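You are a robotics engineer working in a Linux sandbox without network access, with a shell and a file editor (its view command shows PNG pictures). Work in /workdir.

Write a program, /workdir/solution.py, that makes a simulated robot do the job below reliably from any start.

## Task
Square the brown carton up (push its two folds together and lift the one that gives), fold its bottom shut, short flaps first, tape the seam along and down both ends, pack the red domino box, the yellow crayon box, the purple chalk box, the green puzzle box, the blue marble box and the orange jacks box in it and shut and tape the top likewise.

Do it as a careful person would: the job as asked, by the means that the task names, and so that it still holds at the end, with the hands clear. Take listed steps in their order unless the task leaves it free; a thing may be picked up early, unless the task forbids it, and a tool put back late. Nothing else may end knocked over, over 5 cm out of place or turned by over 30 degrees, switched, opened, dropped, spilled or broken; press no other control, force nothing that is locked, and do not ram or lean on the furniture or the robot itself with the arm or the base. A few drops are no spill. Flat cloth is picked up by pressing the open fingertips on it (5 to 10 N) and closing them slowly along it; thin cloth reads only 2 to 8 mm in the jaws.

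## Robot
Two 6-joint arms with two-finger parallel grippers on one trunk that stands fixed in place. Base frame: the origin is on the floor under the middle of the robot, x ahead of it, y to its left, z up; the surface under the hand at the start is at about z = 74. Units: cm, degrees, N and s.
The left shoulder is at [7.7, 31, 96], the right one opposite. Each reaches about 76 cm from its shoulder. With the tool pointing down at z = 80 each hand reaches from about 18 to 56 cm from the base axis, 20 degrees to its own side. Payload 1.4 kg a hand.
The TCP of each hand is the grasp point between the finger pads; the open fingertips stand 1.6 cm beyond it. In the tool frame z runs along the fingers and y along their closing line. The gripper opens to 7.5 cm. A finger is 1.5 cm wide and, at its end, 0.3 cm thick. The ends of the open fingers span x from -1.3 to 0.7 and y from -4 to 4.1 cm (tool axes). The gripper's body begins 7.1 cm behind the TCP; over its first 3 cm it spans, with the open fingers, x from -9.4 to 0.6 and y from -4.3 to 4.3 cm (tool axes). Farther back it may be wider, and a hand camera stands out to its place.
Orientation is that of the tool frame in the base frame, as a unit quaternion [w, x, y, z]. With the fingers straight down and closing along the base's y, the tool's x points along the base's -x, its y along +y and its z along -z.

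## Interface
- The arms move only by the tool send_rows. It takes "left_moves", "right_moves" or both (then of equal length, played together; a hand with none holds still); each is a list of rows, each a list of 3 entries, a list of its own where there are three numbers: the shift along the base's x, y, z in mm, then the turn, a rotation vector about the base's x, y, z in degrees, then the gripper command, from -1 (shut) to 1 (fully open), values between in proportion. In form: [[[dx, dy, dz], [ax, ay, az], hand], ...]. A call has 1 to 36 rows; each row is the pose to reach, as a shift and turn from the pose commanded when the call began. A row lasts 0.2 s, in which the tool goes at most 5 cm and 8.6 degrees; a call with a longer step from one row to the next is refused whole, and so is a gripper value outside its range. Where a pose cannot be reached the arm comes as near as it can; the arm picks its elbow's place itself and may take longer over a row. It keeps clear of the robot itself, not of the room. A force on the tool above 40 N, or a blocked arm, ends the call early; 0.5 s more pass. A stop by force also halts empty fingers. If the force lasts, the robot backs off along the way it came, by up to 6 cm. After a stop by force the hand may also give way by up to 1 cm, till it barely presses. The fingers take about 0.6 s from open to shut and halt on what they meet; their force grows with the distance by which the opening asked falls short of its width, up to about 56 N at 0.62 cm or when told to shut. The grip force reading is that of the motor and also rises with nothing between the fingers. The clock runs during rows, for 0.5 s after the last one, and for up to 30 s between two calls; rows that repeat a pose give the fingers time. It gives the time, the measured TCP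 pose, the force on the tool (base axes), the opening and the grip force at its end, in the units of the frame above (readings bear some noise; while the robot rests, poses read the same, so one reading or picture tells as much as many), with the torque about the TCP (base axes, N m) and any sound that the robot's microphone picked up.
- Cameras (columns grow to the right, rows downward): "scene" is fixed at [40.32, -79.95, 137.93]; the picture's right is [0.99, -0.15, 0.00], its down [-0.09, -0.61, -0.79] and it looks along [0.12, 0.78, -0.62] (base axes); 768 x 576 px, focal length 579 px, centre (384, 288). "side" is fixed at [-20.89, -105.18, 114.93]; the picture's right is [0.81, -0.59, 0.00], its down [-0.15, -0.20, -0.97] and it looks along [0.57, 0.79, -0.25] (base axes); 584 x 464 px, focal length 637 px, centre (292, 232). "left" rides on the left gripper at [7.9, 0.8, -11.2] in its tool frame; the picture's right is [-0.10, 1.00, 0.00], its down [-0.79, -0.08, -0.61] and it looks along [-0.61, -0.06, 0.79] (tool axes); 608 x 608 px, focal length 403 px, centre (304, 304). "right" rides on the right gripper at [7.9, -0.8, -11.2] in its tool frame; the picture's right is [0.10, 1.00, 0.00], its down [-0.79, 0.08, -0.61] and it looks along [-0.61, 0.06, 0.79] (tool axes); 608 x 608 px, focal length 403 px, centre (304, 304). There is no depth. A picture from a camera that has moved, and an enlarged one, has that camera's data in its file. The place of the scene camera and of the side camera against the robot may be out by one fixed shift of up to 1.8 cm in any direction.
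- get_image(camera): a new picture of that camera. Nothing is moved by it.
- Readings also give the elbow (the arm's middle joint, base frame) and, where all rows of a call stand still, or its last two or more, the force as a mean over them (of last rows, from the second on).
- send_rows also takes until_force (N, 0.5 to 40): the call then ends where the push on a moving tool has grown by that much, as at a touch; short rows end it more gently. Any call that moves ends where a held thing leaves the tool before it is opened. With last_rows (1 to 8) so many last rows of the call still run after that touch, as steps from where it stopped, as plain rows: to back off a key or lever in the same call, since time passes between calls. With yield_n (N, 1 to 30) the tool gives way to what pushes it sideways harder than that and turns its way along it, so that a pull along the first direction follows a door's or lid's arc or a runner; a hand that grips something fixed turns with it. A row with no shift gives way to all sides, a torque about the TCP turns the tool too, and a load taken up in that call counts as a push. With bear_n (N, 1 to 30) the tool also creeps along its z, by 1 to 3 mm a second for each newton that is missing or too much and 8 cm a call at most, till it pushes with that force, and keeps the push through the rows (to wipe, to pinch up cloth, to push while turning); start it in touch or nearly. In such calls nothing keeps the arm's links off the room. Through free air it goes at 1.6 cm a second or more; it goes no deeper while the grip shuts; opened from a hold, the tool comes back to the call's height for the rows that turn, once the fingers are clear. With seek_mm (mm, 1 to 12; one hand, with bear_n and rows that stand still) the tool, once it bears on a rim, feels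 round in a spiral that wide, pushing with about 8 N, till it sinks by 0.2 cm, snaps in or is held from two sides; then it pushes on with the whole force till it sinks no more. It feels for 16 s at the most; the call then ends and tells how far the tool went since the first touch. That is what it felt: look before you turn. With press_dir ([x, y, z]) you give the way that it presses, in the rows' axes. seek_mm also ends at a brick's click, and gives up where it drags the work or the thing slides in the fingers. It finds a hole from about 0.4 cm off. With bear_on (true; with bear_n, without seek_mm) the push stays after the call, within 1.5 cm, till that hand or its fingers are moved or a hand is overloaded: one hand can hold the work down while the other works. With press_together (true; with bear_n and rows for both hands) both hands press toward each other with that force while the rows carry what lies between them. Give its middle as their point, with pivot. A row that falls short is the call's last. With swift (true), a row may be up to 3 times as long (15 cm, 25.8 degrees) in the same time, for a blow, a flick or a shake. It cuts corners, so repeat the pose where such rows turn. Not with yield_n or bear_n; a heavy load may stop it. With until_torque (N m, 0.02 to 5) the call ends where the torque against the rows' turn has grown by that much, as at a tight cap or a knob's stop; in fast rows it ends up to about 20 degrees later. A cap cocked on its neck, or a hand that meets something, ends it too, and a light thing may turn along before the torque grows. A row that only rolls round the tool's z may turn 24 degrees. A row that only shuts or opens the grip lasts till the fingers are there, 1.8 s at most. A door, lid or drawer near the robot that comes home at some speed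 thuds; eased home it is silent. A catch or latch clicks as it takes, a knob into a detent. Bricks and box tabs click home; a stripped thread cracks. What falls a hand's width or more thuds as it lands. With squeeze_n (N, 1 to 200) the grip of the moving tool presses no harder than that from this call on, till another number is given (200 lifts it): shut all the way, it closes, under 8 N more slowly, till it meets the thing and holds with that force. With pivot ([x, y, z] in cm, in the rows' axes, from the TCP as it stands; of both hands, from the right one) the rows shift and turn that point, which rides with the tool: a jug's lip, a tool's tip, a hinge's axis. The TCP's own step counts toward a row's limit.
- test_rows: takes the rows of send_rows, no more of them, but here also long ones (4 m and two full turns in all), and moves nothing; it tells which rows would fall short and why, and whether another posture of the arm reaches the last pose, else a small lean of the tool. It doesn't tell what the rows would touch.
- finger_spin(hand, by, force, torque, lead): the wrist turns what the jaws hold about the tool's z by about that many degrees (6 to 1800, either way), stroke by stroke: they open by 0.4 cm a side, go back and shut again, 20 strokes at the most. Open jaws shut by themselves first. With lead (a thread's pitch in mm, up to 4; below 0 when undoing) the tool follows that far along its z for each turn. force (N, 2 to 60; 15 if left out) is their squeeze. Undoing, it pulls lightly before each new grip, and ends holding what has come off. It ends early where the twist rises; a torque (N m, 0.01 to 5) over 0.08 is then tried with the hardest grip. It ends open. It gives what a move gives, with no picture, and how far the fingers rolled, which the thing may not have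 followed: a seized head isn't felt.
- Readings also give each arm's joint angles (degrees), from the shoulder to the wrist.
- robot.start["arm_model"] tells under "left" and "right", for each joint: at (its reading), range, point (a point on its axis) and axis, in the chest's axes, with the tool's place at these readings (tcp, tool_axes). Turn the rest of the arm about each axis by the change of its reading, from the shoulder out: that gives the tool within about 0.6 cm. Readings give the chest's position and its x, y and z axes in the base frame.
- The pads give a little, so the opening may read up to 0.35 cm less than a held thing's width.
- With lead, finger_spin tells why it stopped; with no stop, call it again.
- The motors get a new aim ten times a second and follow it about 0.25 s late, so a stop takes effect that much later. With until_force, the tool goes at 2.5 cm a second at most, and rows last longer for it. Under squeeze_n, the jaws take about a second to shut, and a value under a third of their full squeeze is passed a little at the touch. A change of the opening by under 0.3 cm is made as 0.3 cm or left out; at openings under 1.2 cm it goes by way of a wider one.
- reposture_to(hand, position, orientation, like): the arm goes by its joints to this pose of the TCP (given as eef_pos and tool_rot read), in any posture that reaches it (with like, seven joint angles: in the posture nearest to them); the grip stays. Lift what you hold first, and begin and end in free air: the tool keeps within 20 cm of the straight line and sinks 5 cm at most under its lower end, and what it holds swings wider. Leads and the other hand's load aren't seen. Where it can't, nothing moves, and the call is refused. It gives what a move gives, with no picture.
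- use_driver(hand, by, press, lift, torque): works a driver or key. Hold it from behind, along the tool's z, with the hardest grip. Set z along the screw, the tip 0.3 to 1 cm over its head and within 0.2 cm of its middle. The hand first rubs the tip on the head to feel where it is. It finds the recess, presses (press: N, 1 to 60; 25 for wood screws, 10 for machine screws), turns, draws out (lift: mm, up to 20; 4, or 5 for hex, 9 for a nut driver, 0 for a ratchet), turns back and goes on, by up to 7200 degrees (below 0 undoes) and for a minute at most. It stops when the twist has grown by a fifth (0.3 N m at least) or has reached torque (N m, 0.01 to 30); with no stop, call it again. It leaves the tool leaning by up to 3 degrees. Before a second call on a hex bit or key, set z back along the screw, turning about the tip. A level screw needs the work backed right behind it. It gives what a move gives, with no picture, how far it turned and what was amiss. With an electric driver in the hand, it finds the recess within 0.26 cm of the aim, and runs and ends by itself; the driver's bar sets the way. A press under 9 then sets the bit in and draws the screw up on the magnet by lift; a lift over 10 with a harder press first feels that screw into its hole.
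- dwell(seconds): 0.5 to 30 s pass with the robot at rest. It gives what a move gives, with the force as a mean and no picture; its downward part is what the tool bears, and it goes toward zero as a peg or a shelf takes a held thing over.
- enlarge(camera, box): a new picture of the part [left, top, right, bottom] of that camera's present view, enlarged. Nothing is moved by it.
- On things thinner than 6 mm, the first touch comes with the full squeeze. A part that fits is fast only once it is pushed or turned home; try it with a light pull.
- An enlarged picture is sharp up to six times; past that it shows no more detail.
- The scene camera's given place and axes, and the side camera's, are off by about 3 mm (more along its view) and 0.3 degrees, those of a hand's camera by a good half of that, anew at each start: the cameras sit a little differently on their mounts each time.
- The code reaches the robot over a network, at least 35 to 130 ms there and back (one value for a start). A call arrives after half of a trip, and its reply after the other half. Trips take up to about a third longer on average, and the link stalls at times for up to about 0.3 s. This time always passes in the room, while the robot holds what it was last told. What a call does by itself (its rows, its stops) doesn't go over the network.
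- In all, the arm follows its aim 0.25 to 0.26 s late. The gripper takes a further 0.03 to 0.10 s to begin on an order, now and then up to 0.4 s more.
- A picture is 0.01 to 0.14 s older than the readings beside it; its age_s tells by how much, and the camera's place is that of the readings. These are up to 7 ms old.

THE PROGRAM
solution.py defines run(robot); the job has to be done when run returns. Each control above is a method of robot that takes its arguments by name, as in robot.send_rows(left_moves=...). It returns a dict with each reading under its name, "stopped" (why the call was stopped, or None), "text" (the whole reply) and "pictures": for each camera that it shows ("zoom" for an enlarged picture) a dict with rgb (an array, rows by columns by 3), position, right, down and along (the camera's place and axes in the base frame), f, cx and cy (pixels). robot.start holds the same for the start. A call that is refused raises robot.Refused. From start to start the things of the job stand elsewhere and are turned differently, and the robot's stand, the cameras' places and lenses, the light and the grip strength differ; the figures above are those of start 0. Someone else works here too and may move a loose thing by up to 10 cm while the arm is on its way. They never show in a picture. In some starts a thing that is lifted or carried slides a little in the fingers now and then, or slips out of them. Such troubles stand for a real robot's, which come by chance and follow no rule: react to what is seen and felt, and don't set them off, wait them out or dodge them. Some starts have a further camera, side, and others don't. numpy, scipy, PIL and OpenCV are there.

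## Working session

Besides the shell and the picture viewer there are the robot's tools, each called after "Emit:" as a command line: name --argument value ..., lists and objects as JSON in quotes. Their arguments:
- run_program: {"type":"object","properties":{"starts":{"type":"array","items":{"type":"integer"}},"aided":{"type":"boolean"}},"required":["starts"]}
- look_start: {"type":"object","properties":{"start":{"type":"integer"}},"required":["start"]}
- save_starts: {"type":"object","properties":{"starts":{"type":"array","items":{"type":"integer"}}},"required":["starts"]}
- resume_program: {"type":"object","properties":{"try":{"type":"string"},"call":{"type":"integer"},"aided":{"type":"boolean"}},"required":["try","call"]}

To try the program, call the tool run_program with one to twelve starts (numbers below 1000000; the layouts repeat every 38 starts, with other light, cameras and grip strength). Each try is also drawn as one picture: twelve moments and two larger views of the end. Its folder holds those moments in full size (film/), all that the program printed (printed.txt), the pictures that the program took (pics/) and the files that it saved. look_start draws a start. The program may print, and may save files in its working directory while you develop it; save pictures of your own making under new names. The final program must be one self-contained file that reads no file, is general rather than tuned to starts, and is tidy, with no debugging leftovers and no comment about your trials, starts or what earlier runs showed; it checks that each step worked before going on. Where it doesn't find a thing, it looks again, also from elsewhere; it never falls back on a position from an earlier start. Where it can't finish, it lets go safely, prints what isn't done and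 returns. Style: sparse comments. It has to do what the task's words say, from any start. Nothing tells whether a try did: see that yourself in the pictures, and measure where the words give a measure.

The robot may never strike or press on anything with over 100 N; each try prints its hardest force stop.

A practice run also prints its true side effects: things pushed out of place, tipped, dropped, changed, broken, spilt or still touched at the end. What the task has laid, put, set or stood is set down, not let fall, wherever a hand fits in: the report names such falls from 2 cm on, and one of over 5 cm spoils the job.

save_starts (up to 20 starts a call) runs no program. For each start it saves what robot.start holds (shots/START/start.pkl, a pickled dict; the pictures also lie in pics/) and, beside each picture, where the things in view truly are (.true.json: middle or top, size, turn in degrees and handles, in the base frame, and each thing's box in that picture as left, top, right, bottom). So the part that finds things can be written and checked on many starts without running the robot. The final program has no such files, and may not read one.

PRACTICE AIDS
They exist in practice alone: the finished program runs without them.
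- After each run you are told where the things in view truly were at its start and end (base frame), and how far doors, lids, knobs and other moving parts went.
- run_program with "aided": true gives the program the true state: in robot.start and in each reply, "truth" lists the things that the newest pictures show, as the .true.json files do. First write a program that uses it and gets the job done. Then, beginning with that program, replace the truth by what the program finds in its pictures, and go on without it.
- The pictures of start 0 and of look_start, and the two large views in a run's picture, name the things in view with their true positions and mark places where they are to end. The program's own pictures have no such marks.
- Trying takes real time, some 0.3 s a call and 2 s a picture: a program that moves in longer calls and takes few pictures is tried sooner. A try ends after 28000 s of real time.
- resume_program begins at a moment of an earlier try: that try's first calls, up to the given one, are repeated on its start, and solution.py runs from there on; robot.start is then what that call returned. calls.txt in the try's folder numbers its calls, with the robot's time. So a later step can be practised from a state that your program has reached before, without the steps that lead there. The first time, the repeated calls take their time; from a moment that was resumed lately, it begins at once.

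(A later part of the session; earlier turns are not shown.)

```bash
cd /workdir; cat src2/g_hand.py
```

```text
# ---------------------------------------------------------------- handling

POSTURES = np.array([aim(leaning(rot(Z, way) @ X, lean), rot(Z, spin) @ X) for lean in (0, 15, 30, 45, 60)
                     for way in range(0, 360 if lean else 1, 30) for spin in range(5, 365, 30)])
TOY_SQUEEZE, TOY_WEIGHT, GUN_WEIGHT = 18, 1.2, 4.5


def both(function, *args, **options):
    return {h: function(h, *args, **options) for h in HANDS}


def each(value):
    return {h: value for h in HANDS}


def backed(T, by=1.0):
    """The pose from which a grip is approached."""
    return shifted(T, by * (4.5 * Z - 3.5 * T[:3, 2]))


def toy_grip(size, flip, lean, along, depth):
    """The tool's pose in a toy's frame; the fingers lean away from the camera's side, and reach depth below its top."""
    R = rot(Z, flip) @ aim(leaning(X, lean), -X)
    corner = vec(0.7 if lean > 0 else -1.3, 0, 1.6)
    p = reaching((along, 0, 0), R, vec(-0.3, 0, 1.2))[:3, 3] * (1, 1, 0)
    return pose(p + Z * (max(size[2] - depth, 0.4) - (R @ corner)[2]), R)


class Handler(Lookout):
    """Takes things, puts them down and slides the carton."""

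    def clearance(self, pts, but=()):
        """How far the points keep from the things."""
        near = [(s, T) for name, (s, T) in self.things.items()
                if name not in but and np.linalg.norm(pts - T[:3, 3], axis=1).min() < (12 if name in TOYS else 40)]
        return min([s.clearance(apply(inv(T), pts)).min() for s, T in near], default=9.0)

    def in_the_way(self, shape, T):
        """Whether a thing at this pose lies where the carton needs room."""
        return any(zone.outside(apply(T, shape.rows[:, 0])).min() < 0 for zone in self.zones)

    def ease(self, hand, T, opening, but=()):
        """How well the hand can come to this grip: at least 0 if it can, and 1 with room to spare."""
        arm, stations = self.bot.arm[hand], [T, backed(T, 0.4), backed(T)]
        reach = arm.margin(T, stations[2]) - 2
        if reach < 0:
            return reach - 9
        pts = np.vstack([apply(U, outline(opening)) for U in stations[:2]])
        body = pts[np.tile(outline(opening)[:, 2] < -3, 2)]
        ease = min(1.0, reach / 8, self.clearance(pts, but) - 0.25, body[:, 2].min() - TABLE - 1.5)
        return ease if pts[:, 0].min() > TRUNK_FRONT + 5 else min(ease, arm.from_trunk(arm.ik(T)[0]) - 0.7)

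    def take(self, hand, name, plan, squeeze, width, weight):
        """Grips a thing and lifts it a little. plan() gives the grip in its frame, the opening, and the grip's skew."""
        bot, arm = self.bot, self.bot.arm[hand]
        for _ in range(5):
            grip, opening, skew = plan()
            shape, T = self.things[name]
            bot.jaws(**{hand: opening}, rows=2)
            bot.make_way(hand, T @ skew @ grip)
            bot.travel(hand, backed(T @ skew @ grip))
            bot.settle(hand, tries=1)
            seen = locate([bot.view(hand)], shape, T, 1.5, 10)
            if not seen.sure:
                self.find(name)
                continue
            self.things[name] = shape, seen.T
            if gap(seen.T, T)[0] > 1.2 or gap(seen.T, T)[1] > 8:
                continue
            goal = seen.T @ skew @ grip
            bot.move(**{hand: backed(goal, 0.5)})
            bot.settle(hand, within=0.15)
            bot.move(**{hand: goal}, step=1.0)
            bot.settle(hand, within=0.3, tries=2 * int(bot.miss(hand)[2] < 1.5))
            if np.linalg.norm(bot.miss(hand)) < 0.9:
                bot.jaws(**{hand: 0}, squeeze=squeeze, rows=7)
                if abs(bot.width(hand) - width + 0.1) < 0.5:
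                    slid_by = inv(skew) @ inv(seen.T) @ bot.read(hand)
                    arm.carry(shape, shifted(grip, (slid_by[:3, 3] - grip[:3, 3]) * (1, 0, 1)), weight)
                    self.held[hand] = name, *self.things.pop(name), opening
                    bot.move(**{hand: shifted(goal, 3.5 * Z)}, step=1.2)
                    return
                bot.jaws(**{hand: opening})
            bot.move(**{hand: backed(goal)})
            self.find(name)
        raise Failure(f"the {name} cannot be gripped")

    def release(self, hand, T, opening):
        """Lowers what the hand holds till it rests at T, and opens."""
        bot, arm = self.bot, self.bot.arm[hand]
        goal = T @ arm.grip
        bot.move(**{hand: shifted(goal, 1.5 * Z)}, step=1.5)
        bot.settle(hand, tries=2)
        bot.move(**{hand: goal}, step=0.5)
        arm.weight = 0.0
        bot.press(**{hand: -1.0 * Z}, rows=3)
        bot.press(**{hand: 0 * Z}, rows=1)
        bot.jaws(**{hand: opening}, rows=4)
        name, shape, _, _ = self.held.pop(hand)
        self.things[name] = shape, T
        arm.carry()

    def as_planned(self, name, grip, opening, skew=np.eye(4)):
        """A plan for taking a thing that holds as long as the thing stays as it is now."""
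        shape, T = self.things[name]

        def plan():
            if self.things[name][0] is not shape or (np.array(gap(self.where(name), T)) > (2.5, 10)).any():
                raise Moved(f"the {name} has moved")
            return grip, opening, skew

        return plan

    def put(self, hand, T, opening, away=None):
        bot, arm = self.bot, self.bot.arm[hand]
        goal = T @ arm.grip
        bot.make_way(hand, goal)
        bot.travel(hand, shifted(goal, 4.5 * Z), step=2.5)
        self.release(hand, T, opening)
        bot.move(**{hand: backed(goal) if away is None else shifted(goal, away)}, step=1.5)

    def find(self, name):
        if name == "gun":
            self.search(name, [GUN, *FALLEN_GUNS], HANDS[::-1])
            return
        (a, b, c), before = TOYS[name], self.where(name)
        shapes = [toy(name, size) for size in ((a, b, c), (a, c, b), (b, c, a))]
        self.search(name, shapes, HANDS if before[1, 3] > 0 else HANDS[::-1])
        shape, T = self.things[name]
        self.things[name] = shape, slid(T, (0, 0, 180 * (T[:3, 0] @ before[:3, 0] < 0)))

    def find_fallen(self, name):
        self.find(name)

    def let_go(self):
        """Eases off, sets down what the hands hold, and looks for what has slipped out of them."""
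        bot, fallen = self.bot, []
        for hand, arm in bot.arm.items():
            if hand in self.held:
                bot.jaws(**{hand: 0})
                if bot.width(hand) < 1.0:
                    name, shape, _, _ = self.held.pop(hand)
                    T = bot.read(hand) @ inv(arm.grip)
                    self.things[name] = shape, placed(T[0, 3], T[1, 3], yaw_of(T))
                    fallen.append(name)
            if hand not in self.held:
                arm.carry()
                bot.jaws(**{hand: max(bot.width(hand), 3.0 * (bot.width(hand) > 0.1))})
            arm.goal, arm.trim = bot.read(hand), np.zeros(6)
            with suppress(Failure):
                bot.press(**{hand: 0 * Z})
        for hand in HANDS:
            bot.back_off(hand)
        for name in fallen:
            self.find_fallen(name)
        for hand, (_, _, T, opening) in list(self.held.items()):
            self.put(hand, T, opening)

    def toy_grips(self, hand, name):
        """Ways to grip the toy, the best first: their merit, the grip, the opening and the skew."""
        (shape, T), found = self.things[name], []
        size, arm = shape.size, self.bot.arm[hand]
        for twist, tilt in ((0, 0), (12, 0), (-12, 0), (0, 9), (0, -9), (12, 9), (-12, 9), (12, -9), (-12, -9)):
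            skew = pose(Z * 3 * sind(abs(tilt)), rot(Z, twist) @ rot(X, tilt))
            for flip, lean, along, depth in product((0, 180), (-15, 0, 15, 30, 42, 52), (0, -1, 1), (2.6, 1.6)):
                grip = toy_grip(size, flip, lean, along * (size[0] / 2 - 2.2), depth)
                if arm.margin(T @ skew @ grip) < 2:
                    continue
                for spare in (2.2, 1.3)[:1 + (twist == 0)]:
                    opening = min(7.5, size[1] + spare + abs(twist) / 20)
                    ease = self.ease(hand, T @ skew @ grip, opening, [name])
                    cost = abs(twist) / 30 + abs(tilt) / 20 + abs(lean) / 150 + 0.2 * abs(along) - 0.15 * (depth + spare)
                    if ease > -0.4:
                        found.append((min(ease, 0.7) * (1 if ease > 0 else 5) - cost, grip, opening, skew))
            if len(found) > 30 and max(f[0] for f in found) > 1:
                break
        return sorted(found, key=lambda f: -f[0])

    def poking(self, hand, points, but):
        """The hand's poses, all turned alike, with a shut fingertip on each of the points; or None."""
        arm = self.bot.arm[hand]
        away = unit((np.mean(points, 0) - arm.base) * (1, 1, 0))
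        for least, lean, spin in product((5, 0.5), (20, 32, 42, 50, 56, 62), (0, 80, -80)):
            R = aim(leaning(away, lean), rot(Z, spin) @ -away)
            poses = [reaching(p, R, vec(0.7 * cosd(spin), 0, 1.6)) for p in points]
            body = np.vstack([apply(T, outline(0.0)[outline(0.0)[:, 2] < -3]) for T in poses])
            if arm.margin(*poses, shifted(poses[0], 2.5 * Z)) > least:
                trunk = min(arm.from_trunk(arm.ik(T)[0]) for T in poses)
                if body[:, 2].min() > TABLE + 2 and self.clearance(body, but) > 0.8 and trunk > 1:
                    return poses
        return None

    def drag(self, paths, force):
        """Presses the fingertips down on something, and draws it along by their friction."""
        bot = self.bot
        bot.move(**{h: shifted(path[0], 1.3 * Z) for h, path in paths.items()})
        bot.settle(*paths, tries=1)
        bot.move(**{h: path[0] for h, path in paths.items()}, push={h: -force * Z for h in paths}, rows=4)
        bot.move(**{h: path[1:] + path[-1:] for h, path in paths.items()}, step=0.9)
        lags = {h: -bot.miss(h) * (1, 1, 0) for h in paths}
        bot.move(**{h: shifted(path[-1], lags[h]) for h, path in paths.items()}, rows=3)
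        bot.move(**{h: path[-1] for h, path in paths.items()}, rows=2)
        bot.move(**{h: shifted(path[-1], 4.5 * Z) for h, path in paths.items()}, push={h: 0 * Z for h in paths}, rows=5)

    def draw_near(self, name):
        """Drags a thing closer that lies beyond a grip, or a toy over onto its face if it stands on a narrow side."""
        bot, (shape, T) = self.bot, self.things[name]
        hand = min(HANDS, key=lambda h: np.linalg.norm(bot.arm[h].base - T[:3, 3]))
        home = unit((bot.arm[hand].base - T[:3, 3]) * (1, 1, 0))
        ways = [far * rot(Z, a) @ home for far in (9, 6) for a in (0, 25, -25, 50, -50)]
        if name in TOYS and shape.size != TOYS[name]:
            ways = [side * (shape.size[2] + 1) * T[:3, 1] for side in (1, -1)]
        way = max(ways, key=lambda d: min(2.0, *(self.clearance(self.corners(name) + t * d, [name]) for t in (0.5, 1))))
        top = T[:3, 3] + shape.corners[:, 2].max() * Z + (0.5 if name in TOYS else -2.2) * home
        path = self.poking(hand, [top, top + way], [name])
        expect(path, f"the {name} is out of reach")
        bot.jaws(**{hand: 0}, rows=2)
        bot.make_way(hand, path[0])
        bot.travel(hand, shifted(path[0], 4 * Z + 3 * home))
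        self.drag({hand: path}, 4 if name in TOYS else 9)
        self.things[name] = shape, shifted(T, way)
        self.find(name)

    def free_places(self, name, xs, ys, yaws, zones=(), shape=None):
        """Poses on the table for a thing, each with its distance from the others and from the zones."""
        rim, places = (shape or self.things[name][0]).rows[::2, 0], []
        for x, y, yaw in product(xs, ys, yaws):
            T = placed(x, y, yaw)
            pts = apply(T, rim)
            if self.table.inset(pts) > 1.0 and all(zone.outside(pts).min() > 0.7 for zone in zones):
                places.append((self.clearance(pts, [name]), T))
        return places

    def move_toy(self, name, places):
        """Brings a toy to the first of these places that a hand can serve."""
        for _ in range(4):
            options = sorted(((g[0] + 0.2 * (h == "left"), h, *g[1:]) for h in HANDS for g in self.toy_grips(h, name)),
                             key=lambda o: -o[0])[:40]
            choice = next(((o, T) for least in (0.7, 0) for first in (options[:8], options[8:]) for T in places()
                           for o in first if self.ease(o[1], T @ o[2], o[3], [name]) >= least), None)
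            if choice is None:
                self.draw_near(name)
                continue
            (_, hand, grip, opening, skew), target = choice
            plan = self.as_planned(name, grip, opening, skew)
            self.take(hand, name, plan, TOY_SQUEEZE, self.things[name][0].size[1], TOY_WEIGHT)
            return self.put(hand, target, opening)
        raise Failure(f"the {name} box cannot be moved")

    def approach(self, **poses):
        """Brings the hands near the carton, and makes sure that it is still where it was."""
        self.bot.make_way(*next(iter(poses.items())))
        for hand, T in poses.items():
            self.bot.travel(hand, T)
        shape, T = self.things["carton"]
        views = [self.bot.view("scene", T[:3, 3] + shape.middle * Z, 28)] + [self.bot.view(h) for h in poses]
        near, far = locate(views, shape, T, 1, 4), locate(views, shape, T, 10, 12)
        if far.fair and far.merit > near.merit - 0.05:
            if gap(T, far.T)[0] > 1.6 or gap(T, far.T)[1] > 5:
                self.things["carton"] = shape, far.T
                raise Moved("the carton has moved")

    def lay_out(self, place):
        """Drags the flat carton to a place, with its length across the robot."""
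        for _ in range(8):
            T = self.where("carton")
            turn = wrap(-90 - yaw_of(T))
            if np.linalg.norm(T[:2, 3] - place) < 2 and abs(turn) < 5:
                return
            frames = [blend(T, placed(*place, yaw_of(T) + np.clip(turn, -65, 65)), t) for t in np.linspace(0, 1, 7)]
            for bearing, ahead in ((125, 0), (100, 0), (145, 0), (100, 5), (90, 8)):
                way, off = frames[3][:3, :3].T @ rot(Z, bearing) @ X, ahead * T[0, :3] + 0.9 * Z
                paths = {h: self.poking(h, [apply(F, r * way + off) for F in frames], ["carton"])
                         for h, r in (("left", 10), ("right", -8.5))}
                if all(paths.values()):
                    break
            expect(all(paths.values()), "the hands cannot reach the carton")
            self.bot.jaws(left=0, right=0, rows=2)
            self.approach(**{h: shifted(path[0], 4.5 * Z) for h, path in paths.items()})
            self.drag(paths, 3.5)
            self.things["carton"] = FLAT, frames[-1]
            self.see_carton(reach=3, turn=12, free=HANDS)
        raise Failure("the carton does not slide")

    def fingering(self, hand, frames, normal, half, height):
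        """The hand's poses, one for each frame of the carton, with a fingertip on the middle of this face."""
        arm, top = self.bot.arm[hand], self.things["carton"][0].corners[:, 2].max()
        pts = outline(0.0) - FINGERTIP
        far = np.linalg.norm(pts, axis=1)
        middle = blend(frames[0], frames[-1], 0.5)
        choices = []
        for follow in (1.0, 0.5, 0.0)[:1 + 2 * (gap(frames[0], frames[-1])[1] > 10)]:
            poses, scores = [], []
            for T in frames:
                R = rot(Z, (1 - follow) * wrap(yaw_of(middle) - yaw_of(T))) @ POSTURES
                p = pts @ R.transpose(0, 2, 1)
                z = p[..., 2] + height
                out = -np.where((far < 2.5) & (z < top), p @ normal, 9).min(1)
                room = np.minimum(np.maximum(p @ normal + out[:, None], z - top), z)
                scores.append((room / np.minimum(far, 9).clip(1))[:, far > 2.5].min(1))
                poses.append((R, np.outer(half + out, normal) + height * Z))
            for i, score in enumerate(np.min(scores, 0)):
                if score > 0.08:
                    choices.append((min(score, 0.4), [T @ reaching(p[i], R[i]) for T, (R, p) in zip(frames, poses)]))
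        best = (-np.inf, None)
        for score, path in sorted(choices, key=lambda c: -c[0]):
            if 50 * score + 15 < best[0]:
                break
            above = shifted(path[0], 5 * Z + 2.5 * frames[0][:3, :3] @ normal)
            after = shifted(path[-1], 2.5 * frames[-1][:3, :3] @ normal)
            merit = 50 * score + min(15, arm.margin(path[0], path[-1])) - 3 * abs(path[0][2, 2] + 0.8)
            if merit > best[0] and arm.margin(above, *path) > 2:
                qs = [arm.ik(T)[0] for T in (above, *path, after)]
                room = min(self.clearance(apply(T, outline(0.0)), ["carton"]) for T in path)
                if np.abs(np.diff(qs, axis=0)).max() < 60 and min(map(arm.from_trunk, qs)) > 1:
                    best = max(best, (merit + 10 * min(0, room - 1), path), key=lambda b: b[0])
        return best[1]

    def clamp(self, normal, goal):
        """One stroke: presses the fingertips on two opposite faces and takes the carton to the goal."""
        bot, (shape, T) = self.bot, self.things["carton"]
        half = (vec(LONG, WIDE, 0) + BOARD) @ np.abs(normal)
        count = 1 + int(np.ceil(max(gap(T, goal)[1] / 23, gap(T, goal)[0] / 12, 1)))
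        frames = [blend(T, goal, t) for t in np.linspace(0, 1, count)]
        normals = {"left": normal, "right": -normal}
        paths = {h: self.fingering(h, frames, n, half, shape.middle - 0.7) for h, n in normals.items()}
        if not all(paths.values()):
            return False

        def outward(hand, i):
            return frames[i][:3, :3] @ normals[hand]

        def hands(i, out, up=0.0):
            return {h: shifted(paths[h][i], out * outward(h, i) + up * Z) for h in HANDS}

        def squeeze(i):
            push = {h: -force * outward(h, i) for h in HANDS}
            share = min(bot.arm[h].strength(paths[h][i], 1.3 * push[h]) for h in HANDS)
            return {h: share * push[h] for h in HANDS}

        force = 5 if shape.limp else (3.5 + 0.3 * half) * (1.3 if shape.roll == 90 else 1)
        bot.jaws(left=0, right=0, rows=2)
        self.approach(**hands(0, 2.5, 5))
        bot.move(**hands(0, 1.5), step=1.5)
        bot.settle(*HANDS)
        bot.move(**hands(0, 0), push=squeeze(0), rows=6)
        out, i = np.mean([bot.miss(h) @ outward(h, 0) for h in HANDS]), 0
        stations = [(k, 1.0) for k in range(1, count - 1)] + [(count - 1, t) for t in (0.5, 0.8, 1.0)]
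        for i, t in stations if abs(out) < 1.3 else []:
            lag = {h: -bot.miss(h) * (1, 1, 0) * (i == count - 1 and t > 0.5) for h in HANDS}
            goals = {h: blend(hands(i - 1, out, 0.8)[h], U, t) for h, U in hands(i, out, 0.8).items()}
            self.things["carton"] = shape, blend(frames[i - 1], frames[i], t)
            bot.move(**{h: shifted(U, lag[h]) for h, U in goals.items()}, step=1.0, turn=4,
                     push={h: (1 - t) * squeeze(i - 1)[h] + t * squeeze(i)[h] for h in HANDS})
        bot.move(**hands(i, out + 0.5), push=each(0 * Z), rows=5)
        bot.move(**{h: [hands(i, 2.5)[h], hands(i, 2.5, 5)[h]] for h in HANDS}, step=1.5)
        self.see_carton(reach=3, turn=12, free=HANDS)
        return True

    def slide(self, place, half_turn=False, within=(1.5, 4.0)):
        """Slides the carton to a place, with its length across the robot."""
        shape, T = self.things["carton"]
        turn = (120 - yaw_of(T)) % 360 - 30 if half_turn else wrap(-90 - yaw_of(T), 180)
        for count in range(10):
            T = self.where("carton")
            slack = 1 + 0.4 * np.clip(count - 3 * half_turn, 0, 3)
            if np.linalg.norm(T[:2, 3] - place) < slack * within[0] and abs(turn) < slack * within[1]:
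                self.things["carton"] = shape, T if T[1, 0] < 0 else slid(T, (0, 0, 180))
                return
            strokes = []
            for normal, most in product((X, -X, Y, -Y)[:4 if shape.roll % 180 else 2], (46, 32, 18)):
                bearing = wrap(yaw_of(T) + atand(normal[1], normal[0]) - 90)
                step = np.clip(bearing + turn, -most, most) - bearing
                if abs(bearing) < 62 and (abs(turn - step) < max(abs(turn) - 8, 0.1) or abs(turn) < within[1]):
                    strokes.append((abs(turn - step) + abs(bearing) / 10, normal, step))
            strokes.sort(key=lambda s: s[0])
            goals = [(n, placed(*(T[:2, 3] + t * (place - T[:2, 3])), yaw_of(T) + step))
                     for t in (1, 0.5) for _, n, step in strokes]
            expect(any(self.clamp(*g) for g in goals), "the hands cannot reach round the carton")
            turn -= wrap(yaw_of(self.where("carton")) - yaw_of(T))
        raise Failure("the carton does not slide")
```

```bash
cd /workdir; cat src2/h_gun.py
```

```text
# ---------------------------------------------------------------- the tape gun

TAPING_GRIP = pose(HANDLE, aim(leaning(X, 15), X))


def handle_grips():
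    """Grips from above for carrying the gun, the steadiest first."""
    for flip, lean, along in product((1, -1), (15, 28, 40, 50, 0, -15, -30, -42), (-9.5, -11.5, -14, -16.5)):
        corner = vec(0.7 if lean * flip >= 0 else -1.3, 0, 1.6)
        grip = reaching((along, HANDLE[1], 0.7), aim(leaning(X, lean), -flip * X), corner)
        if GUN.parts[0].outside(apply(grip, outline(2.2))).min() > 0.3 and grip[0, 3] > -17:
            yield grip


CARRYING_GRIPS = sorted(handle_grips(), key=lambda grip: grip[0, 3] < -16)


class Gunner(Handler):
    """Moves the tape gun, and lays tape with it."""

    def gun_grips(self, T, least=0.0, among=CARRYING_GRIPS):
        return [grip for grip in among if self.ease("right", T @ grip, 5.5, ["gun"]) >= least]

    def move_gun(self, places):
        """Carries the gun to the first of these places that one grip serves, or else to where it is easier to take."""
        now = self.where("gun")
        grips = {least: self.gun_grips(now, least) for least in (0.5, 0)}
        if not grips[0]:
            return self.draw_near("gun")

        def first(places):
            return next(((grip, T) for T in places for least in grips for grip in self.gun_grips(T, least, grips[least])), None)

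        def halfway():
            found = self.free_places("gun", (38, 44, 50), (-48, -54, -60), range(-60, 61, 20))
            found.sort(key=lambda p: abs(yaw_of(p[1]) + 25) / 10 - min(p[0], 4))
            return (T for room, T in found if room > 1.5 and gap(T, now)[1] > 15)

        choice = first(places) or first(halfway())
        expect(choice, "there is no place within reach for the tape gun")
        self.take("right", "gun", self.as_planned("gun", choice[0], 5.5), 200, 2.2, GUN_WEIGHT)
        self.put("right", choice[1], 5.5)
        self.see_gun()

    def tip_gun_over(self):
        """Pushes the gun, which stands on an edge, over onto its plate."""
        bot, (shape, T) = self.bot, self.things["gun"]
        way = -(T @ shape.frame)[:3, 2]
        path = self.poking("right", [apply(T @ shape.frame, 7.8 * Z) + 3.4 * Z], [])
        expect(path, "the fallen tape gun is out of reach")
        bot.jaws(right=0, rows=2)
        bot.make_way("right", path[0])
        bot.travel("right", shifted(path[0], 5 * Z - 2 * way))
        bot.move(right=path[0], step=1.5)
        bot.move(right=shifted(path[0], 8.5 * way), step=0.7)
        bot.move(right=shifted(path[0], 4 * way + 7 * Z))
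        self.things["gun"] = GUN, shifted(T, 8 * way)
        self.find("gun")

    def turn_gun_up(self):
        """Takes the gun, which lies hub down, by its handle and stands it on the rim of its roll."""
        (shape, now), edge = self.things["gun"], tape_gun(-100, 5)
        grips = [shape.frame @ turned(G, rot(X, 180), (0, HANDLE[1], 2.9)) for G in CARRYING_GRIPS]
        grips = [G for G in grips if self.ease("right", now @ G, 5.5, ["gun"]) >= 0]
        places = self.free_places("gun", np.arange(32, 66, 4), np.arange(-72, -30, 4), range(0, 360, 20), shape=edge)
        places.sort(key=lambda p: np.linalg.norm(p[1][:2, 3] - (45, -55)) - 3 * min(p[0], 7))
        ends = [T @ edge.frame @ inv(shape.frame) for room, T in places if room > 3]
        grip, end = next(((G, T) for least in (0.5, 0) for T in ends for G in grips[:4]
                          if self.ease("right", T @ G, 7.5, ["gun"]) >= least), (None, None))
        if grip is None:
            return self.draw_near("gun")
        self.take("right", "gun", self.as_planned("gun", grip, 5.5), 200, 2.2, GUN_WEIGHT)
        self.put("right", end, 7.5, away=Z - 7 * (end @ grip)[:3, 2])
        self.find("gun")

    def right_gun(self):
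        for _ in range(6):
            if self.things["gun"][0] is GUN:
                return
            self.turn_gun_up() if self.things["gun"][0].roll == 180 else self.tip_gun_over()
        raise Failure("the tape gun does not come to lie on its plate")

    def see_gun(self):
        seen = locate([self.bot.view("right")], GUN, self.where("gun"), 3, 15)
        if seen.sure:
            self.things["gun"] = GUN, seen.T
        else:
            self.find("gun")

    def gun_ready(self, T, least=0.0):
        return self.ease("right", T @ TAPING_GRIP, 5.5, ["gun"]) >= least and not self.in_the_way(GUN, T)

    def stage_gun(self):
        """Lays the gun out of the way, turned so that the wrist can take it for taping."""
        for _ in range(6):
            self.right_gun()
            now = self.where("gun")
            if self.gun_ready(now):
                return
            places = self.free_places("gun", np.arange(32, 66, 3), np.arange(-76, -44, 3), (10, 22, 35, -110, -125), self.zones)
            near = self.gun_home if gap(now, self.gun_home)[0] > 12 else now
            places.sort(key=lambda p: gap(p[1], near)[0] + gap(p[1], near)[1] / 8 - 3 * min(p[0], 4))
            self.move_gun(T for least in (0.9, 0.3) for room, T in places if room > 1.5 and self.gun_ready(T, least))
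        raise Failure("the tape gun cannot be laid ready")

    def return_gun(self):
        if self.gun_home is None:
            return
        for _ in range(6):
            self.right_gun()
            off = gap(*(T @ pose((-4, -1, 0)) for T in (self.where("gun"), self.gun_home)))
            if off[0] < 2 and off[1] < 10:
                return
            self.move_gun([self.gun_home])
        raise Failure("the tape gun is not back in its place")

    def pick_gun(self):
        def plan():
            if self.things["gun"][0] is not GUN or not self.gun_ready(self.where("gun")):
                raise Moved("the tape gun has moved")
            return TAPING_GRIP, 5.5, np.eye(4)

        self.take("right", "gun", plan, 200, 2.2, GUN_WEIGHT)
        self.sit_gun(self.bot.arm["right"].grip)

    def rest_gun(self):
        self.put("right", *self.held["right"][2:])
        self.see_gun()

    def sit_gun(self, grip):
        self.bot.arm["right"].carry(GUN, grip, GUN_WEIGHT, apply(inv(grip), ROLLER))

    def see_gun_held(self):
        """Sees how the gun, held upright, sits between the pads."""
        bot, arm = self.bot, self.bot.arm["right"]
        views = [bot.view("right")]
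        tool = bot.read("right")
        guess = tool @ inv(arm.grip)
        views.append(bot.view("scene", guess[:3, 3], 20))

        def slip(T, x):
            return nudged(tool, x) @ inv(tool) @ T

        def fit(x, z, turn):
            start = slip(guess, vec(x, 0, z, 0, turn, 0))
            return Sighting(views, GUN, start, (1.2, 0.8, 0.5, 0.3, 0.2), slip, (0.5, 0.15, 0.5, 1.5, 5, 1.5))

        seen = max((fit(*x) for x in product((0, -1.2, 1.2), (0, -0.8, 0.8), (0, -7, 7, -16, 16))),
                   key=lambda s: s.share + min(s.count, 80) / 200 - 0.01 * gap(s.T, guess)[1])
        expect(seen.share > 0.5 and seen.count > 25, "the tape gun is not to be seen in the hand")
        self.sit_gun(inv(seen.T) @ tool)

    def strip(self, B, force, midway):
        """Rolls tape up the right end wall and along the seam to past its middle. B lies amid the upper hinges."""
        bot, arm, u = self.bot, self.bot.arm["right"], B[:3, 0]
        wall, top, aside = LONG + BOARD + 0.9, 1.3, 0.0

        def roller_at(x, z, tilt):
            down, axle = leaning(-u, tilt), np.cross(u, Z)
            R = np.column_stack([down, np.cross(axle, down), axle])
            return reaching(apply(B, (x, aside, z)), R, ROLLER) @ arm.grip

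        def go(x, z, tilt=12, push=(0, 0), step=0.6, rows=2, steer=0.6):
            nonlocal aside
            pushes = {"right": push[0] * u + push[1] * Z, "left": bot.arm["left"].push[2] * Z - 0.6 * push[0] * u}
            bot.move(right=roller_at(x, z, tilt), push=pushes, step=step, turn=4, rows=rows)
            at = apply(inv(B), bot.tip("right"))
            aside = np.clip(aside - steer * at[1], -2, 2)
            return at

        def up_the_wall():
            go(wall + 2.5, -6.2, step=1.5, steer=0)
            bot.settle("right")
            bot.heard = ""
            edge, ahead = go(wall, -6.2, push=(-1, 0))[0], 0.0
            for z, share in ((-6.4, 0.6), (-6.4, 1), (-4.6, 1), (-3, 1), (-1.6, 1), (-0.5, 0.9), (top - 0.9, 0.7)):
                at = go(np.clip(edge, wall - 2, wall + 2), z - ahead, push=(-share * force, share * (z < 0)))
                if at[2] > 0:
                    break
                edge, ahead = at[0], np.clip(ahead + 0.7 * (at[2] - z) * (z > -6), -1, 2)
                expect(abs(edge - wall) < 2.5, "the roller is not on the carton's wall")
            return edge

        bot.travel("right", roller_at(wall + 6, -5, 12), step=2.5)
        self.see_gun_held()
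        for shift in (0, 1.5, -3):
            B, aside = B @ pose(shift * Y), 0.0
            edge = up_the_wall()
            if "rip" in bot.heard:
                go(edge - 0.2, top + 1.1, push=(-0.5, 0))
                go(edge - 2.1, top + 0.9)
                at = go(edge - 2.1, top, push=(-1, -force - 1), rows=5)
                for x, tilt in ((8.5, 15), (6.5, 15), (4.5, 15), (2, 22), (0, 25), (-2, 25)):
                    expect(at[2] > -1.5, "the roller is not on the carton")
                    if x == 2:
                        midway()
                    rips = bot.heard.count("rip")
                    at = go(x, np.clip(at[2], top - 1, top + 1), tilt, push=(-1.5, -force - 3))
                    force = min(force + (bot.heard.count("rip") == rips), 8)
                go(at[0], at[2], 30, steer=0, rows=4)
                go(at[0], at[2] + 4, 35, steer=0, step=1)
                go(8, 10, 30, step=2, steer=0)
                break
            go(edge, -1, steer=0)
            go(edge + 2.5, -1, steer=0, step=1)
        go(19, 7, 20, step=2, steer=0)
        self.see_gun_held()

    def tape_seen(self, B, views):
        """How far tape runs from the top's right edge: down the end wall, and along the seam."""
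        runs = []
        for way, normal, length in ((-Z, X, 7), (-X, Z, 21.5)):
            steps = np.arange(0.8, length, 0.5)
            line = apply(B, (LONG + BOARD) * X + steps[:, None, None] * way + np.outer((-4.5, -1.1, 1.1, 4.5), Y))
            taped = np.zeros(len(steps), bool)
            for view in views:
                if unit(apply(inv(B), view.T[:3, 3]) - LONG * X) @ normal > 0.15:
                    pixels = view.project(line)
                    tint = np.log(view.sample(view.rgb, pixels) + 0.01) @ (1, 0, -1)
                    card = np.where(view.sample(view.free, pixels[:, ::3]) > 0.99, tint[:, ::3], 9).min(1)
                    middle = np.where(view.sample(view.free, pixels[:, 1:3]) > 0.99, tint[:, 1:3], 0).max(1)
                    taped |= (middle > card + 0.2) & (card > 0.1)
            bare = ~(taped[:-1] | taped[1:])
            runs.append(steps[np.append(bare, True).argmax()])
        return runs
```

```bash
cd /workdir; cat src2/b_see.py src2/c_things.py
```

```text
# ---------------------------------------------------------------- models and pictures

# hue and its half range in degrees, least and most saturation
COLOURS = {"card": (37, 10, 0.25, 0.57), "table": (201, 14, 0.12, 0.38), "red": (1, 11, 0.38, 1.1),
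           "yellow": (51, 9, 0.54, 1.1), "purple": (264, 24, 0.3, 1.1), "green": (133, 28, 0.3, 1.1),
           "blue": (217, 12, 0.45, 1.1), "orange": (24, 8, 0.47, 1.1), "tape": (33, 8, 0.52, 1.1),
           "white": (0, 999, -1, 0.13)}
SHADED_CARD = (53, 16, 0.14, 0.4, 0.48)
CELLS = np.stack(np.meshgrid(np.arange(10, 95, 0.5), np.arange(-95, 75, 0.5), [TABLE], indexing="ij"), -1)[:, :, 0]


class Prism:
    """An upright convex prism in the frame T."""

    def __init__(self, outline, low, high, colour, T=np.eye(4)):
        flat, n = np.asarray(outline, float), len(outline)
        side = np.roll(flat, -1, 0) - flat
        normals = np.vstack([np.column_stack([side[:, 1], -side[:, 0], np.zeros(n)]), -Z, Z])
        self.normals = normals / np.linalg.norm(normals, axis=1, keepdims=True) @ T[:3, :3].T
        self.corners = apply(T, np.vstack([np.column_stack([flat, np.full(n, z)]) for z in (low, high)]))
        self.limits = (self.corners @ self.normals.T).max(0)
        self.colour = colour
        self.edges = [e for i in range(n) for e in
                      ((i, (i + 1) % n, i, n), (n + i, n + (i + 1) % n, i, n + 1), (i, n + i, i, (i - 1) % n))]

    def outside(self, pts):
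        return (pts @ self.normals.T - self.limits).max(-1)

    def hides(self, pts, eye):
        room, rate = self.limits - 0.02 - pts @ self.normals.T, (eye - pts) @ self.normals.T
        t = room / np.where(np.abs(rate) < 1e-9, 1e-9, rate)
        return np.where(rate < 0, t, 0).max(1, initial=0) < np.where(rate >= 0, t, 1).min(1, initial=1)


def block(xs, ys, zs, colour, T=np.eye(4)):
    (a, b), (c, d) = sorted(xs), sorted(ys)
    return Prism([(a, c), (b, c), (b, d), (a, d)], *sorted(zs), colour, T)


def disc(centre, radius, zs, colour, T):
    return Prism([(centre[0] + radius * cosd(a), centre[1] + radius * sind(a)) for a in range(0, 360, 15)],
                 *zs, colour, T)


class Shape:
    """A thing made of prisms, with points strewn along its edges."""

    def __init__(self, parts, spacing):
        self.parts, rows, colours = parts, [], []
        for part in parts:
            for i, j, f, g in part.edges:
                a, b = part.corners[i], part.corners[j]
                n = int(np.linalg.norm(b - a) / spacing + 0.5)
                rows += [(a + (b - a) * (k + 0.5) / n, unit(b - a), part.normals[f], part.normals[g])
                         for k in range(n)]
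                colours += [part.colour] * n
        rows = np.array(rows)
        p, n1, n2 = rows[:, 0], rows[:, 2], rows[:, 3]
        buried = [np.min([part.outside(p + 0.07 * d) for part in parts], 0) < 0 for d in (n1 - n2, n2 - n1)]
        keep = ~(buried[0] | buried[1])
        self.rows, self.colours = rows[keep], np.array(colours)[keep]
        self.corners = np.vstack([part.corners for part in parts])

    def hides(self, pts, eye):
        return np.any([part.hides(pts, eye) for part in self.parts], 0)

    def seen_from(self, eye):
        """The edge points in sight, the way across each edge, whether it is on the outline, and its colour."""
        p, along, n1, n2 = self.rows.transpose(1, 0, 2)
        a, b = ((eye - p) * n1).sum(1) > 0, ((eye - p) * n2).sum(1) > 0
        across = np.cross(along, eye - p)
        across /= np.linalg.norm(across, axis=1, keepdims=True) + 1e-9
        across *= np.sign((across * (n1 + n2)).sum(1))[:, None]
        keep = np.where((n1 * n2).sum(1) > 0.9, a ^ b, a | b)
        keep[keep] = ~self.hides(p[keep], eye)
        p, along, across = p[keep], along[keep], across[keep]
        return p, along, across, ~self.hides(p + 0.12 * across, eye), self.colours[keep]

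    def clearance(self, pts):
        return np.min([part.outside(pts) for part in self.parts], 0)


class View:
    """A picture, the pose of its camera, and which of its pixels show nothing of the robot."""

    def __init__(self, picture, T):
        self.T, self.f, self.centre = T, picture["f"], vec(picture["cx"], picture["cy"])
        self.rgb = cv2.GaussianBlur(np.asarray(picture["rgb"], np.float32) / 255, (0, 0), 0.7)
        self.free = np.ones(self.rgb.shape[:2], np.float32)

    def cast(self):
        """The gains that give the table its own colour."""
        pixels = self.project(CELLS[30:120:3, 70:250:3])
        rgb = self.sample(self.rgb, pixels)[self.sample(self.free, pixels) > 0.99] + 0.01
        tint = np.log(rgb / rgb[:, 1:2])[(rgb[:, 2] > rgb[:, 0]) & (rgb[:, 1] > np.maximum(rgb[:, 0], 0.25))]
        if len(tint) < 100:
            return None
        middle = np.median(tint, 0)
        for radius in (0.15, 0.08, 0.05):
            off = np.linalg.norm(tint - middle, axis=1)
            middle = tint[off <= max(radius, np.percentile(off, 20))].mean(0)
        return np.exp(vec(-0.2, 0, 0.08) - middle)

    def develop(self, gains):
        self.rgb = np.clip(self.rgb * np.asarray(gains, np.float32), 0, 1)
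        self.lab, self.hsv = (cv2.cvtColor(self.rgb, code) for code in (cv2.COLOR_RGB2Lab, cv2.COLOR_RGB2HSV))
        self.maps = {}

    def shrink(self):
        """Forgets all of the picture but where it shows the table."""
        self.maps = {"table": self.likeness("table")}
        self.rgb = self.lab = self.hsv = None

    def project(self, pts, T=None):
        d = apply(inv(self.T if T is None else T), pts)
        return self.centre + self.f * d[..., :2] / np.maximum(d[..., 2:], 0.5)

    def on_level(self, pixels, z):
        d = (np.asarray(pixels, float) - self.centre) / self.f
        d = np.concatenate([d, np.ones(d.shape[:-1] + (1,))], -1) @ self.T[:3, :3].T
        return self.T[:3, 3] + d * (z - self.T[2, 3]) / np.minimum(d[..., 2:], -1e-3)

    def cover(self, pts, radius):
        """Marks what a convex body hides: the hull of balls about these points."""
        pts = pts[apply(inv(self.T), pts)[:, 2] > 1.0]
        if len(pts):
            ring = radius * np.array([(cosd(a), sind(a), 0) for a in range(0, 360, 45)]) @ self.T[:3, :3].T
            pixels = self.project(pts[:, None] + ring).reshape(-1, 2)
            cv2.fillConvexPoly(self.free, cv2.convexHull(np.clip(pixels, -2e4, 2e4).astype(np.int32)), 0)

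    def likeness(self, colour):
        if colour not in self.maps:
            h, s, v = cv2.split(self.hsv)

            def within(hue, spread, low, high, brightest=2.0):
                return np.minimum.reduce([(spread - np.abs(wrap(h - hue))) / 5, (s - low) / 0.08, (high - s) / 0.08,
                                          (v - 0.08) / 0.06, (brightest - v) / 0.08])

            like = (0.22 - v) / 0.08 if colour == "black" else within(*COLOURS[colour])
            if colour == "card":
                like = np.maximum(like, within(*SHADED_CARD))
            self.maps[colour] = np.clip(like + 0.5, 0, 1).astype(np.float32)
        return self.maps[colour]

    def sample(self, image, pixels):
        uv = np.clip(pixels - 0.5, -9, 9999).astype(np.float32).reshape(-1, pixels.shape[-2], 2)
        out = np.concatenate([cv2.remap(image, part, None, cv2.INTER_LINEAR)
                              for part in np.array_split(uv, len(uv) // 30000 + 1)])
        return out.reshape(pixels.shape[:-1] + image.shape[2:])

    def agreement(self, shape, T, shifts, blur):
        """For each shift of the shape: how well its edges, taken that coarsely, match, and what share shows."""
        p, _, across, outline, colours = shape.seen_from(apply(inv(T), self.T[:3, 3]))
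        inner, outer = (self.project(apply(T, p + s * blur * across) + shifts[:, None]) for s in (-1, 1))
        free = self.sample(self.free, inner) * self.sample(self.free, outer)
        step = ((self.sample(self.lab, inner) - self.sample(self.lab, outer)) ** 2).sum(-1)
        score = 0.6 * (step / (step + 50) - 0.5)
        for colour in set(colours[outline]):
            k, like = outline & (colours == colour), self.likeness(colour)
            within = self.sample(like, inner[:, k])
            score[:, k] += within * (1 - self.sample(like, outer[:, k])) + 0.5 * within - 0.6
        return (score * free).sum(1) / len(p), free.mean(1)

    def edges(self, shape, T, reach):
        """Pairs the shape's edge points with the picture's edges, up to reach (cm) away from them."""
        p, along, across, outline, colours = shape.seen_from(apply(inv(T), self.T[:3, 3]))
        at = self.project(apply(T, p))
        way = self.project(apply(T, p + 0.1 * along)) - at
        way /= np.linalg.norm(way, axis=1, keepdims=True) + 1e-9
        normal = way[:, ::-1] * (1, -1)
        normal *= np.sign(((self.project(apply(T, p + 0.1 * across)) - at) * normal).sum(1))[:, None]
        span = np.maximum(2.0, reach * self.f / np.linalg.norm(apply(T, p) - self.T[:3, 3], axis=1))[:, None]
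        half = int(min(span.max(), 40)) + 2
        t = np.arange(-half, half + 1.0)
        line = at[:, None] + t[:, None] * normal[:, None]
        profile = sum(self.sample(self.lab, line + k * way[:, None]) for k in (-2, 0, 2)) / 3
        slope = np.linalg.norm(np.gradient(profile, axis=1), axis=2)
        peak = (slope > np.roll(slope, 1, 1)) & (slope >= np.roll(slope, -1, 1)) & (np.abs(t) <= span)
        merit = np.where(peak, slope / (slope + 3) * np.exp(-1.5 * (t / span) ** 2), 0)
        for colour in set(colours[outline]):
            k = outline & (colours == colour)
            own = self.sample(self.likeness(colour), line[k]) * profile[k, :, 0]
            merit[k] *= np.where(np.roll(own, 2, 1) > np.roll(own, -2, 1) + 1, 1, 0.25)
        i, k = np.arange(len(p)), np.clip(merit.argmax(1), 1, 2 * half - 1)
        a, b, c = slope[i, k - 1], slope[i, k], slope[i, k + 1]
        found = at + (t[k] + np.clip((a - c) / (2 * (a - 2 * b + c) - 1e-9), -0.5, 0.5))[:, None] * normal
        clear = (self.sample(self.free, at) > 0.99) & (self.sample(self.free, found) > 0.99)
        good = clear & (merit[i, k] > 0) & (b > 1.0)
        return p[good], found[good], normal[good], int(clear.sum())


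def robust_fit(residuals, x, scale, prior=None):
    """Gauss-Newton steps that give little heed to far outliers."""
    for _ in range(4):
        r = residuals(x)
        J = np.column_stack([(residuals(x + d) - r) / 1e-3 for d in 1e-3 * np.eye(len(x))])
        w = 1 / (1 + (r / scale) ** 2) ** 2
        H, g = J.T @ (J * w[:, None]) + 1e-3 * np.eye(len(x)), J.T @ (w * r)
        if prior is not None:
            H, g = H + np.diag(prior ** -2.0), g + x * prior ** -2.0
        x = x - np.linalg.solve(H, g)
    return x, H


def slid(T, x):
    """The pose after a slide over the table: along x, along y, and a turn about its own origin."""
    return pose(T[:3, 3] + (x[0], x[1], 0), rot(Z, x[2]) @ T[:3, :3])


def floated(T, x):
    return shifted(slid(T, x), x[3] * Z)


class Sighting:
    """A pose of a shape, with the number of its edge points in sight, the share that fits and its doubt in cm."""

    def __init__(self, views, shape, T, reaches=(0.8, 0.5, 0.3, 0.2), move=slid, doubt=(3.0, 3.0, 30.0)):
        x = np.zeros(len(doubt))
        for reach in reaches:
            pairs = [(v, *v.edges(shape, move(T, x), reach)) for v in views]
            scales = [np.linalg.norm(v.T[:3, 3] - T[:3, 3]) / v.f for v in views]

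            def misses(x):
                U = move(T, x)
                return np.concatenate([((v.project(apply(U, p)) - at) * n).sum(1) * scale
                                       for (v, p, at, n, _), scale in zip(pairs, scales)])

            x, H = robust_fit(misses, x, reach / 2, np.array(doubt) * 8)
        self.shape, self.T, self.count = shape, move(T, x), sum(pair[4] for pair in pairs)
        self.share = (np.abs(misses(x)) < 0.2).sum() / max(self.count, 1)
        self.doubt = 0.4 * np.sqrt(np.diag(np.linalg.inv(H))[:2].sum())
        scores = np.array([v.agreement(shape, self.T, np.zeros((1, 3)), 0.35) for v in views])[..., 0]
        self.score, self.shown = scores[:, 0].sum() / max(scores[:, 1].sum(), 0.3), scores[:, 1].max()
        self.merit, self.evidence = self.score + self.share, self.count * (self.share + self.score / 2 - 0.3)
        found = sum(len(v.edges(shape, self.T, 0.35)[0]) for v in views) / max(self.count, 1)
        self.fair = self.count >= 40 and self.doubt < 0.3 and found + self.score > 0.5
        self.sure = self.fair and self.share > 0.55 and self.score > 0.25


def locate(views, shape, guess, reach, turn):
    """Looks for the shape on the table, up to reach (cm) and turn (degrees) from the guess."""
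    radius = np.linalg.norm(shape.corners[:, :2], axis=1).max()
    step, poses = float(np.clip(reach / 3, 0.5, min(2.0, radius / 4))), [guess]
    while True:
        pace = np.degrees(1.3 * step / radius)
        grid = step * np.arange(-int(reach / step + 0.5), int(reach / step + 0.5) + 1)
        shifts = np.array([(x, y, 0) for x in grid for y in grid])
        ranked = []
        for T in poses:
            for yaw in pace * np.arange(-int(turn / pace + 0.5), int(turn / pace + 0.5) + 1):
                U = slid(T, (0, 0, yaw))
                score = sum(v.agreement(shape, U, shifts, 0.8 * step)[0] for v in views)
                ranked.append((score.max(), shifted(U, shifts[score.argmax()])))
        ranked.sort(key=lambda r: -r[0])
        poses = []
        for score, T in ranked:
            apart = all(gap(T, U)[0] > 1.5 * step or gap(T, U)[1] > 2.5 * pace for U in poses)
            if apart and len(poses) < 3 and score >= ranked[0][0] - 0.3 * abs(ranked[0][0]):
                poses.append(T)
        if step <= 0.7:
            return max((Sighting(views, shape, T) for T in poses), key=lambda s: s.merit)
        step, reach, turn = step / 2, step, pace


def from_above(view, colour, height=0.0):
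    """For each cell of a level over the table: whether the view shows it, and how much it is of the colour."""
    pixels = view.project(CELLS + height * Z)
    free = view.sample(view.free, pixels)
    return free, free * view.sample(view.likeness(colour), pixels)


def spots(view, colour, height, size, count):
    """Where patches of a colour, about that many cm across, lie at a height over the table."""
    heat = ndimage.gaussian_filter(from_above(view, colour, height)[1], 0.7 * size)
    peaks = np.argwhere((heat == ndimage.maximum_filter(heat, int(2 * size))) & (heat > 0.15))
    return [CELLS[i, j] for i, j in sorted(peaks, key=lambda p: -heat[p[0], p[1]])[:count]]


class Tabletop:
    """The table's top: the rectangle along whose rim the views show the table's colour end."""

    def __init__(self, views):
        seen, blue = np.sum([from_above(v, "table") for v in views], 0)
        vote, best = (2 * blue - seen) / np.maximum(seen, 1), (0, None)
        around = np.stack(np.meshgrid(*[np.arange(-73, 73.1, 0.5)] * 2, [0], indexing="ij"), -1)[:, :, 0]
        for yaw in range(-90, 90):
            off = (np.abs(around @ rot(Z, yaw))[..., :2] - TABLE_SIZE / 2).max(-1)
            score = fftconvolve(vote, -off * np.exp(-off ** 2 / 2), "same")
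            middle = CELLS[np.unravel_index(score.argmax(), score.shape)]
            best = max(best, (score.max(), pose(middle, rot(Z, yaw))), key=lambda b: b[0])
        expect(best[0] > 300, "the table is not to be seen")
        self.outline = block(*np.outer(TABLE_SIZE, (-0.5, 0.5)), (-1e3, 1e3), "table", best[1])

    def inset(self, pts):
        """How far inside the table's edge the outermost of the points lies."""
        return -self.outline.outside(np.asarray(pts, float)).max()


# ---------------------------------------------------------------- the things

LONG, WIDE, BOARD, FLAP, HINGE = 11.0, 7.5, 0.35, 7.62, 4.57


def panels(wall, bottom, top, frame):
    """The carton's boards. In the frame, at its middle, x runs along the long walls and y to its top."""
    lean, parts = WIDE * vec(cosd(wall), 0, sind(wall)), []
    folds = [-LONG * X - lean, LONG * X - lean, LONG * X + lean, -LONG * X + lean]
    for i in range(4):
        a, b = folds[i], folds[(i + 1) % 4]
        half, hinge = np.linalg.norm(b - a) / 2, HINGE - BOARD * (i % 2)
        T = frame @ pose((a + b) / 2, np.column_stack([unit(b - a), Y, np.cross(unit(b - a), Y)]))
        parts.append(block((-half, half), (-hinge, hinge), (-BOARD, 0), "card", T))
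        for end, angle in ((-1, bottom[i]), (1, top[i])):
            if angle is not None:
                F = T @ pose((0, end * hinge, -BOARD / 2), rot(X, end * angle))
                parts.append(block((0.25 - half, half - 0.25), (0, end * FLAP), (-BOARD / 2, BOARD / 2), "card", F))
    return parts


OPEN, SHUT = (0, 0, 0, 0), (90, 90, 90, 90)


@lru_cache(maxsize=None)
def carton(roll, wall=90, bottom=OPEN, top=OPEN):
    """The carton on the table, rolled about its length: 0 on a long wall, -90 bottom up, 90 upright."""
    frame = pose(R=rot(X, roll))
    low = min(part.corners[:, 2].min() for part in panels(wall, bottom, top, frame))
    shape = Shape(panels(wall, bottom, top, shifted(frame, -low * Z)), 1.0)
    shape.middle, shape.roll, shape.wall, shape.flaps, shape.limp = -low, roll, wall, (0, 0, 0), max(bottom) < 45
    return shape


TOYS = {"red": (10, 4.8, 3.4), "yellow": (9.2, 5.2, 2.2), "purple": (8.5, 4.5, 2.6),
        "green": (7.5, 5.5, 3.6), "blue": (7, 5, 3.6), "orange": (6.2, 4.4, 3.0)}


@lru_cache(maxsize=None)
def toy(colour, size):
    shape = Shape([block((-size[0] / 2, size[0] / 2), (-size[1] / 2, size[1] / 2), (0, size[2]), colour)], 0.6)
    shape.size = size
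    return shape


ROLLER, HANDLE = vec(10.9, -6.1, 3.2), vec(-8.6, -3.0, 2.3)


def gun_parts(T):
    return [disc((0, 0), 5.4, (0.8, 5.6), "tape", T), disc((0, 0), 3.65, (5.5, 5.65), "red", T),
            block((-18.8, -5.8), (-4.1, -1.9), (1.7, 4.1), "red", T), disc(ROLLER, 1.2, (0.8, 5.6), "black", T)]


@lru_cache(maxsize=None)
def tape_gun(roll=0, pitch=0):
    """The tape gun on the table, rolled about its handle; at 0 it lies on its plate."""
    frame = pose(R=rot(Y, -pitch) @ rot(X, roll))
    low = min(part.corners[:, 2].min() for part in gun_parts(frame) if len(part.corners) > 8) - 0.8 * (abs(roll) < 60) * cosd(roll)
    frame = shifted(frame, -apply(frame, 3.2 * Z) * (1, 1, 0) - low * Z)
    shape = Shape(gun_parts(frame), 0.7)
    shape.frame, shape.roll = frame, roll
    return shape


GUN, FALLEN_GUNS = tape_gun(), [tape_gun(-90, 22.4), tape_gun(-90, 31), tape_gun(90, 6), tape_gun(180)]
SIGN = Shape([block((0, 0.4), (-21.1, 21.1), (0, 30.1), "white", pose(R=rot(Y, 30)))], 1.5)
```

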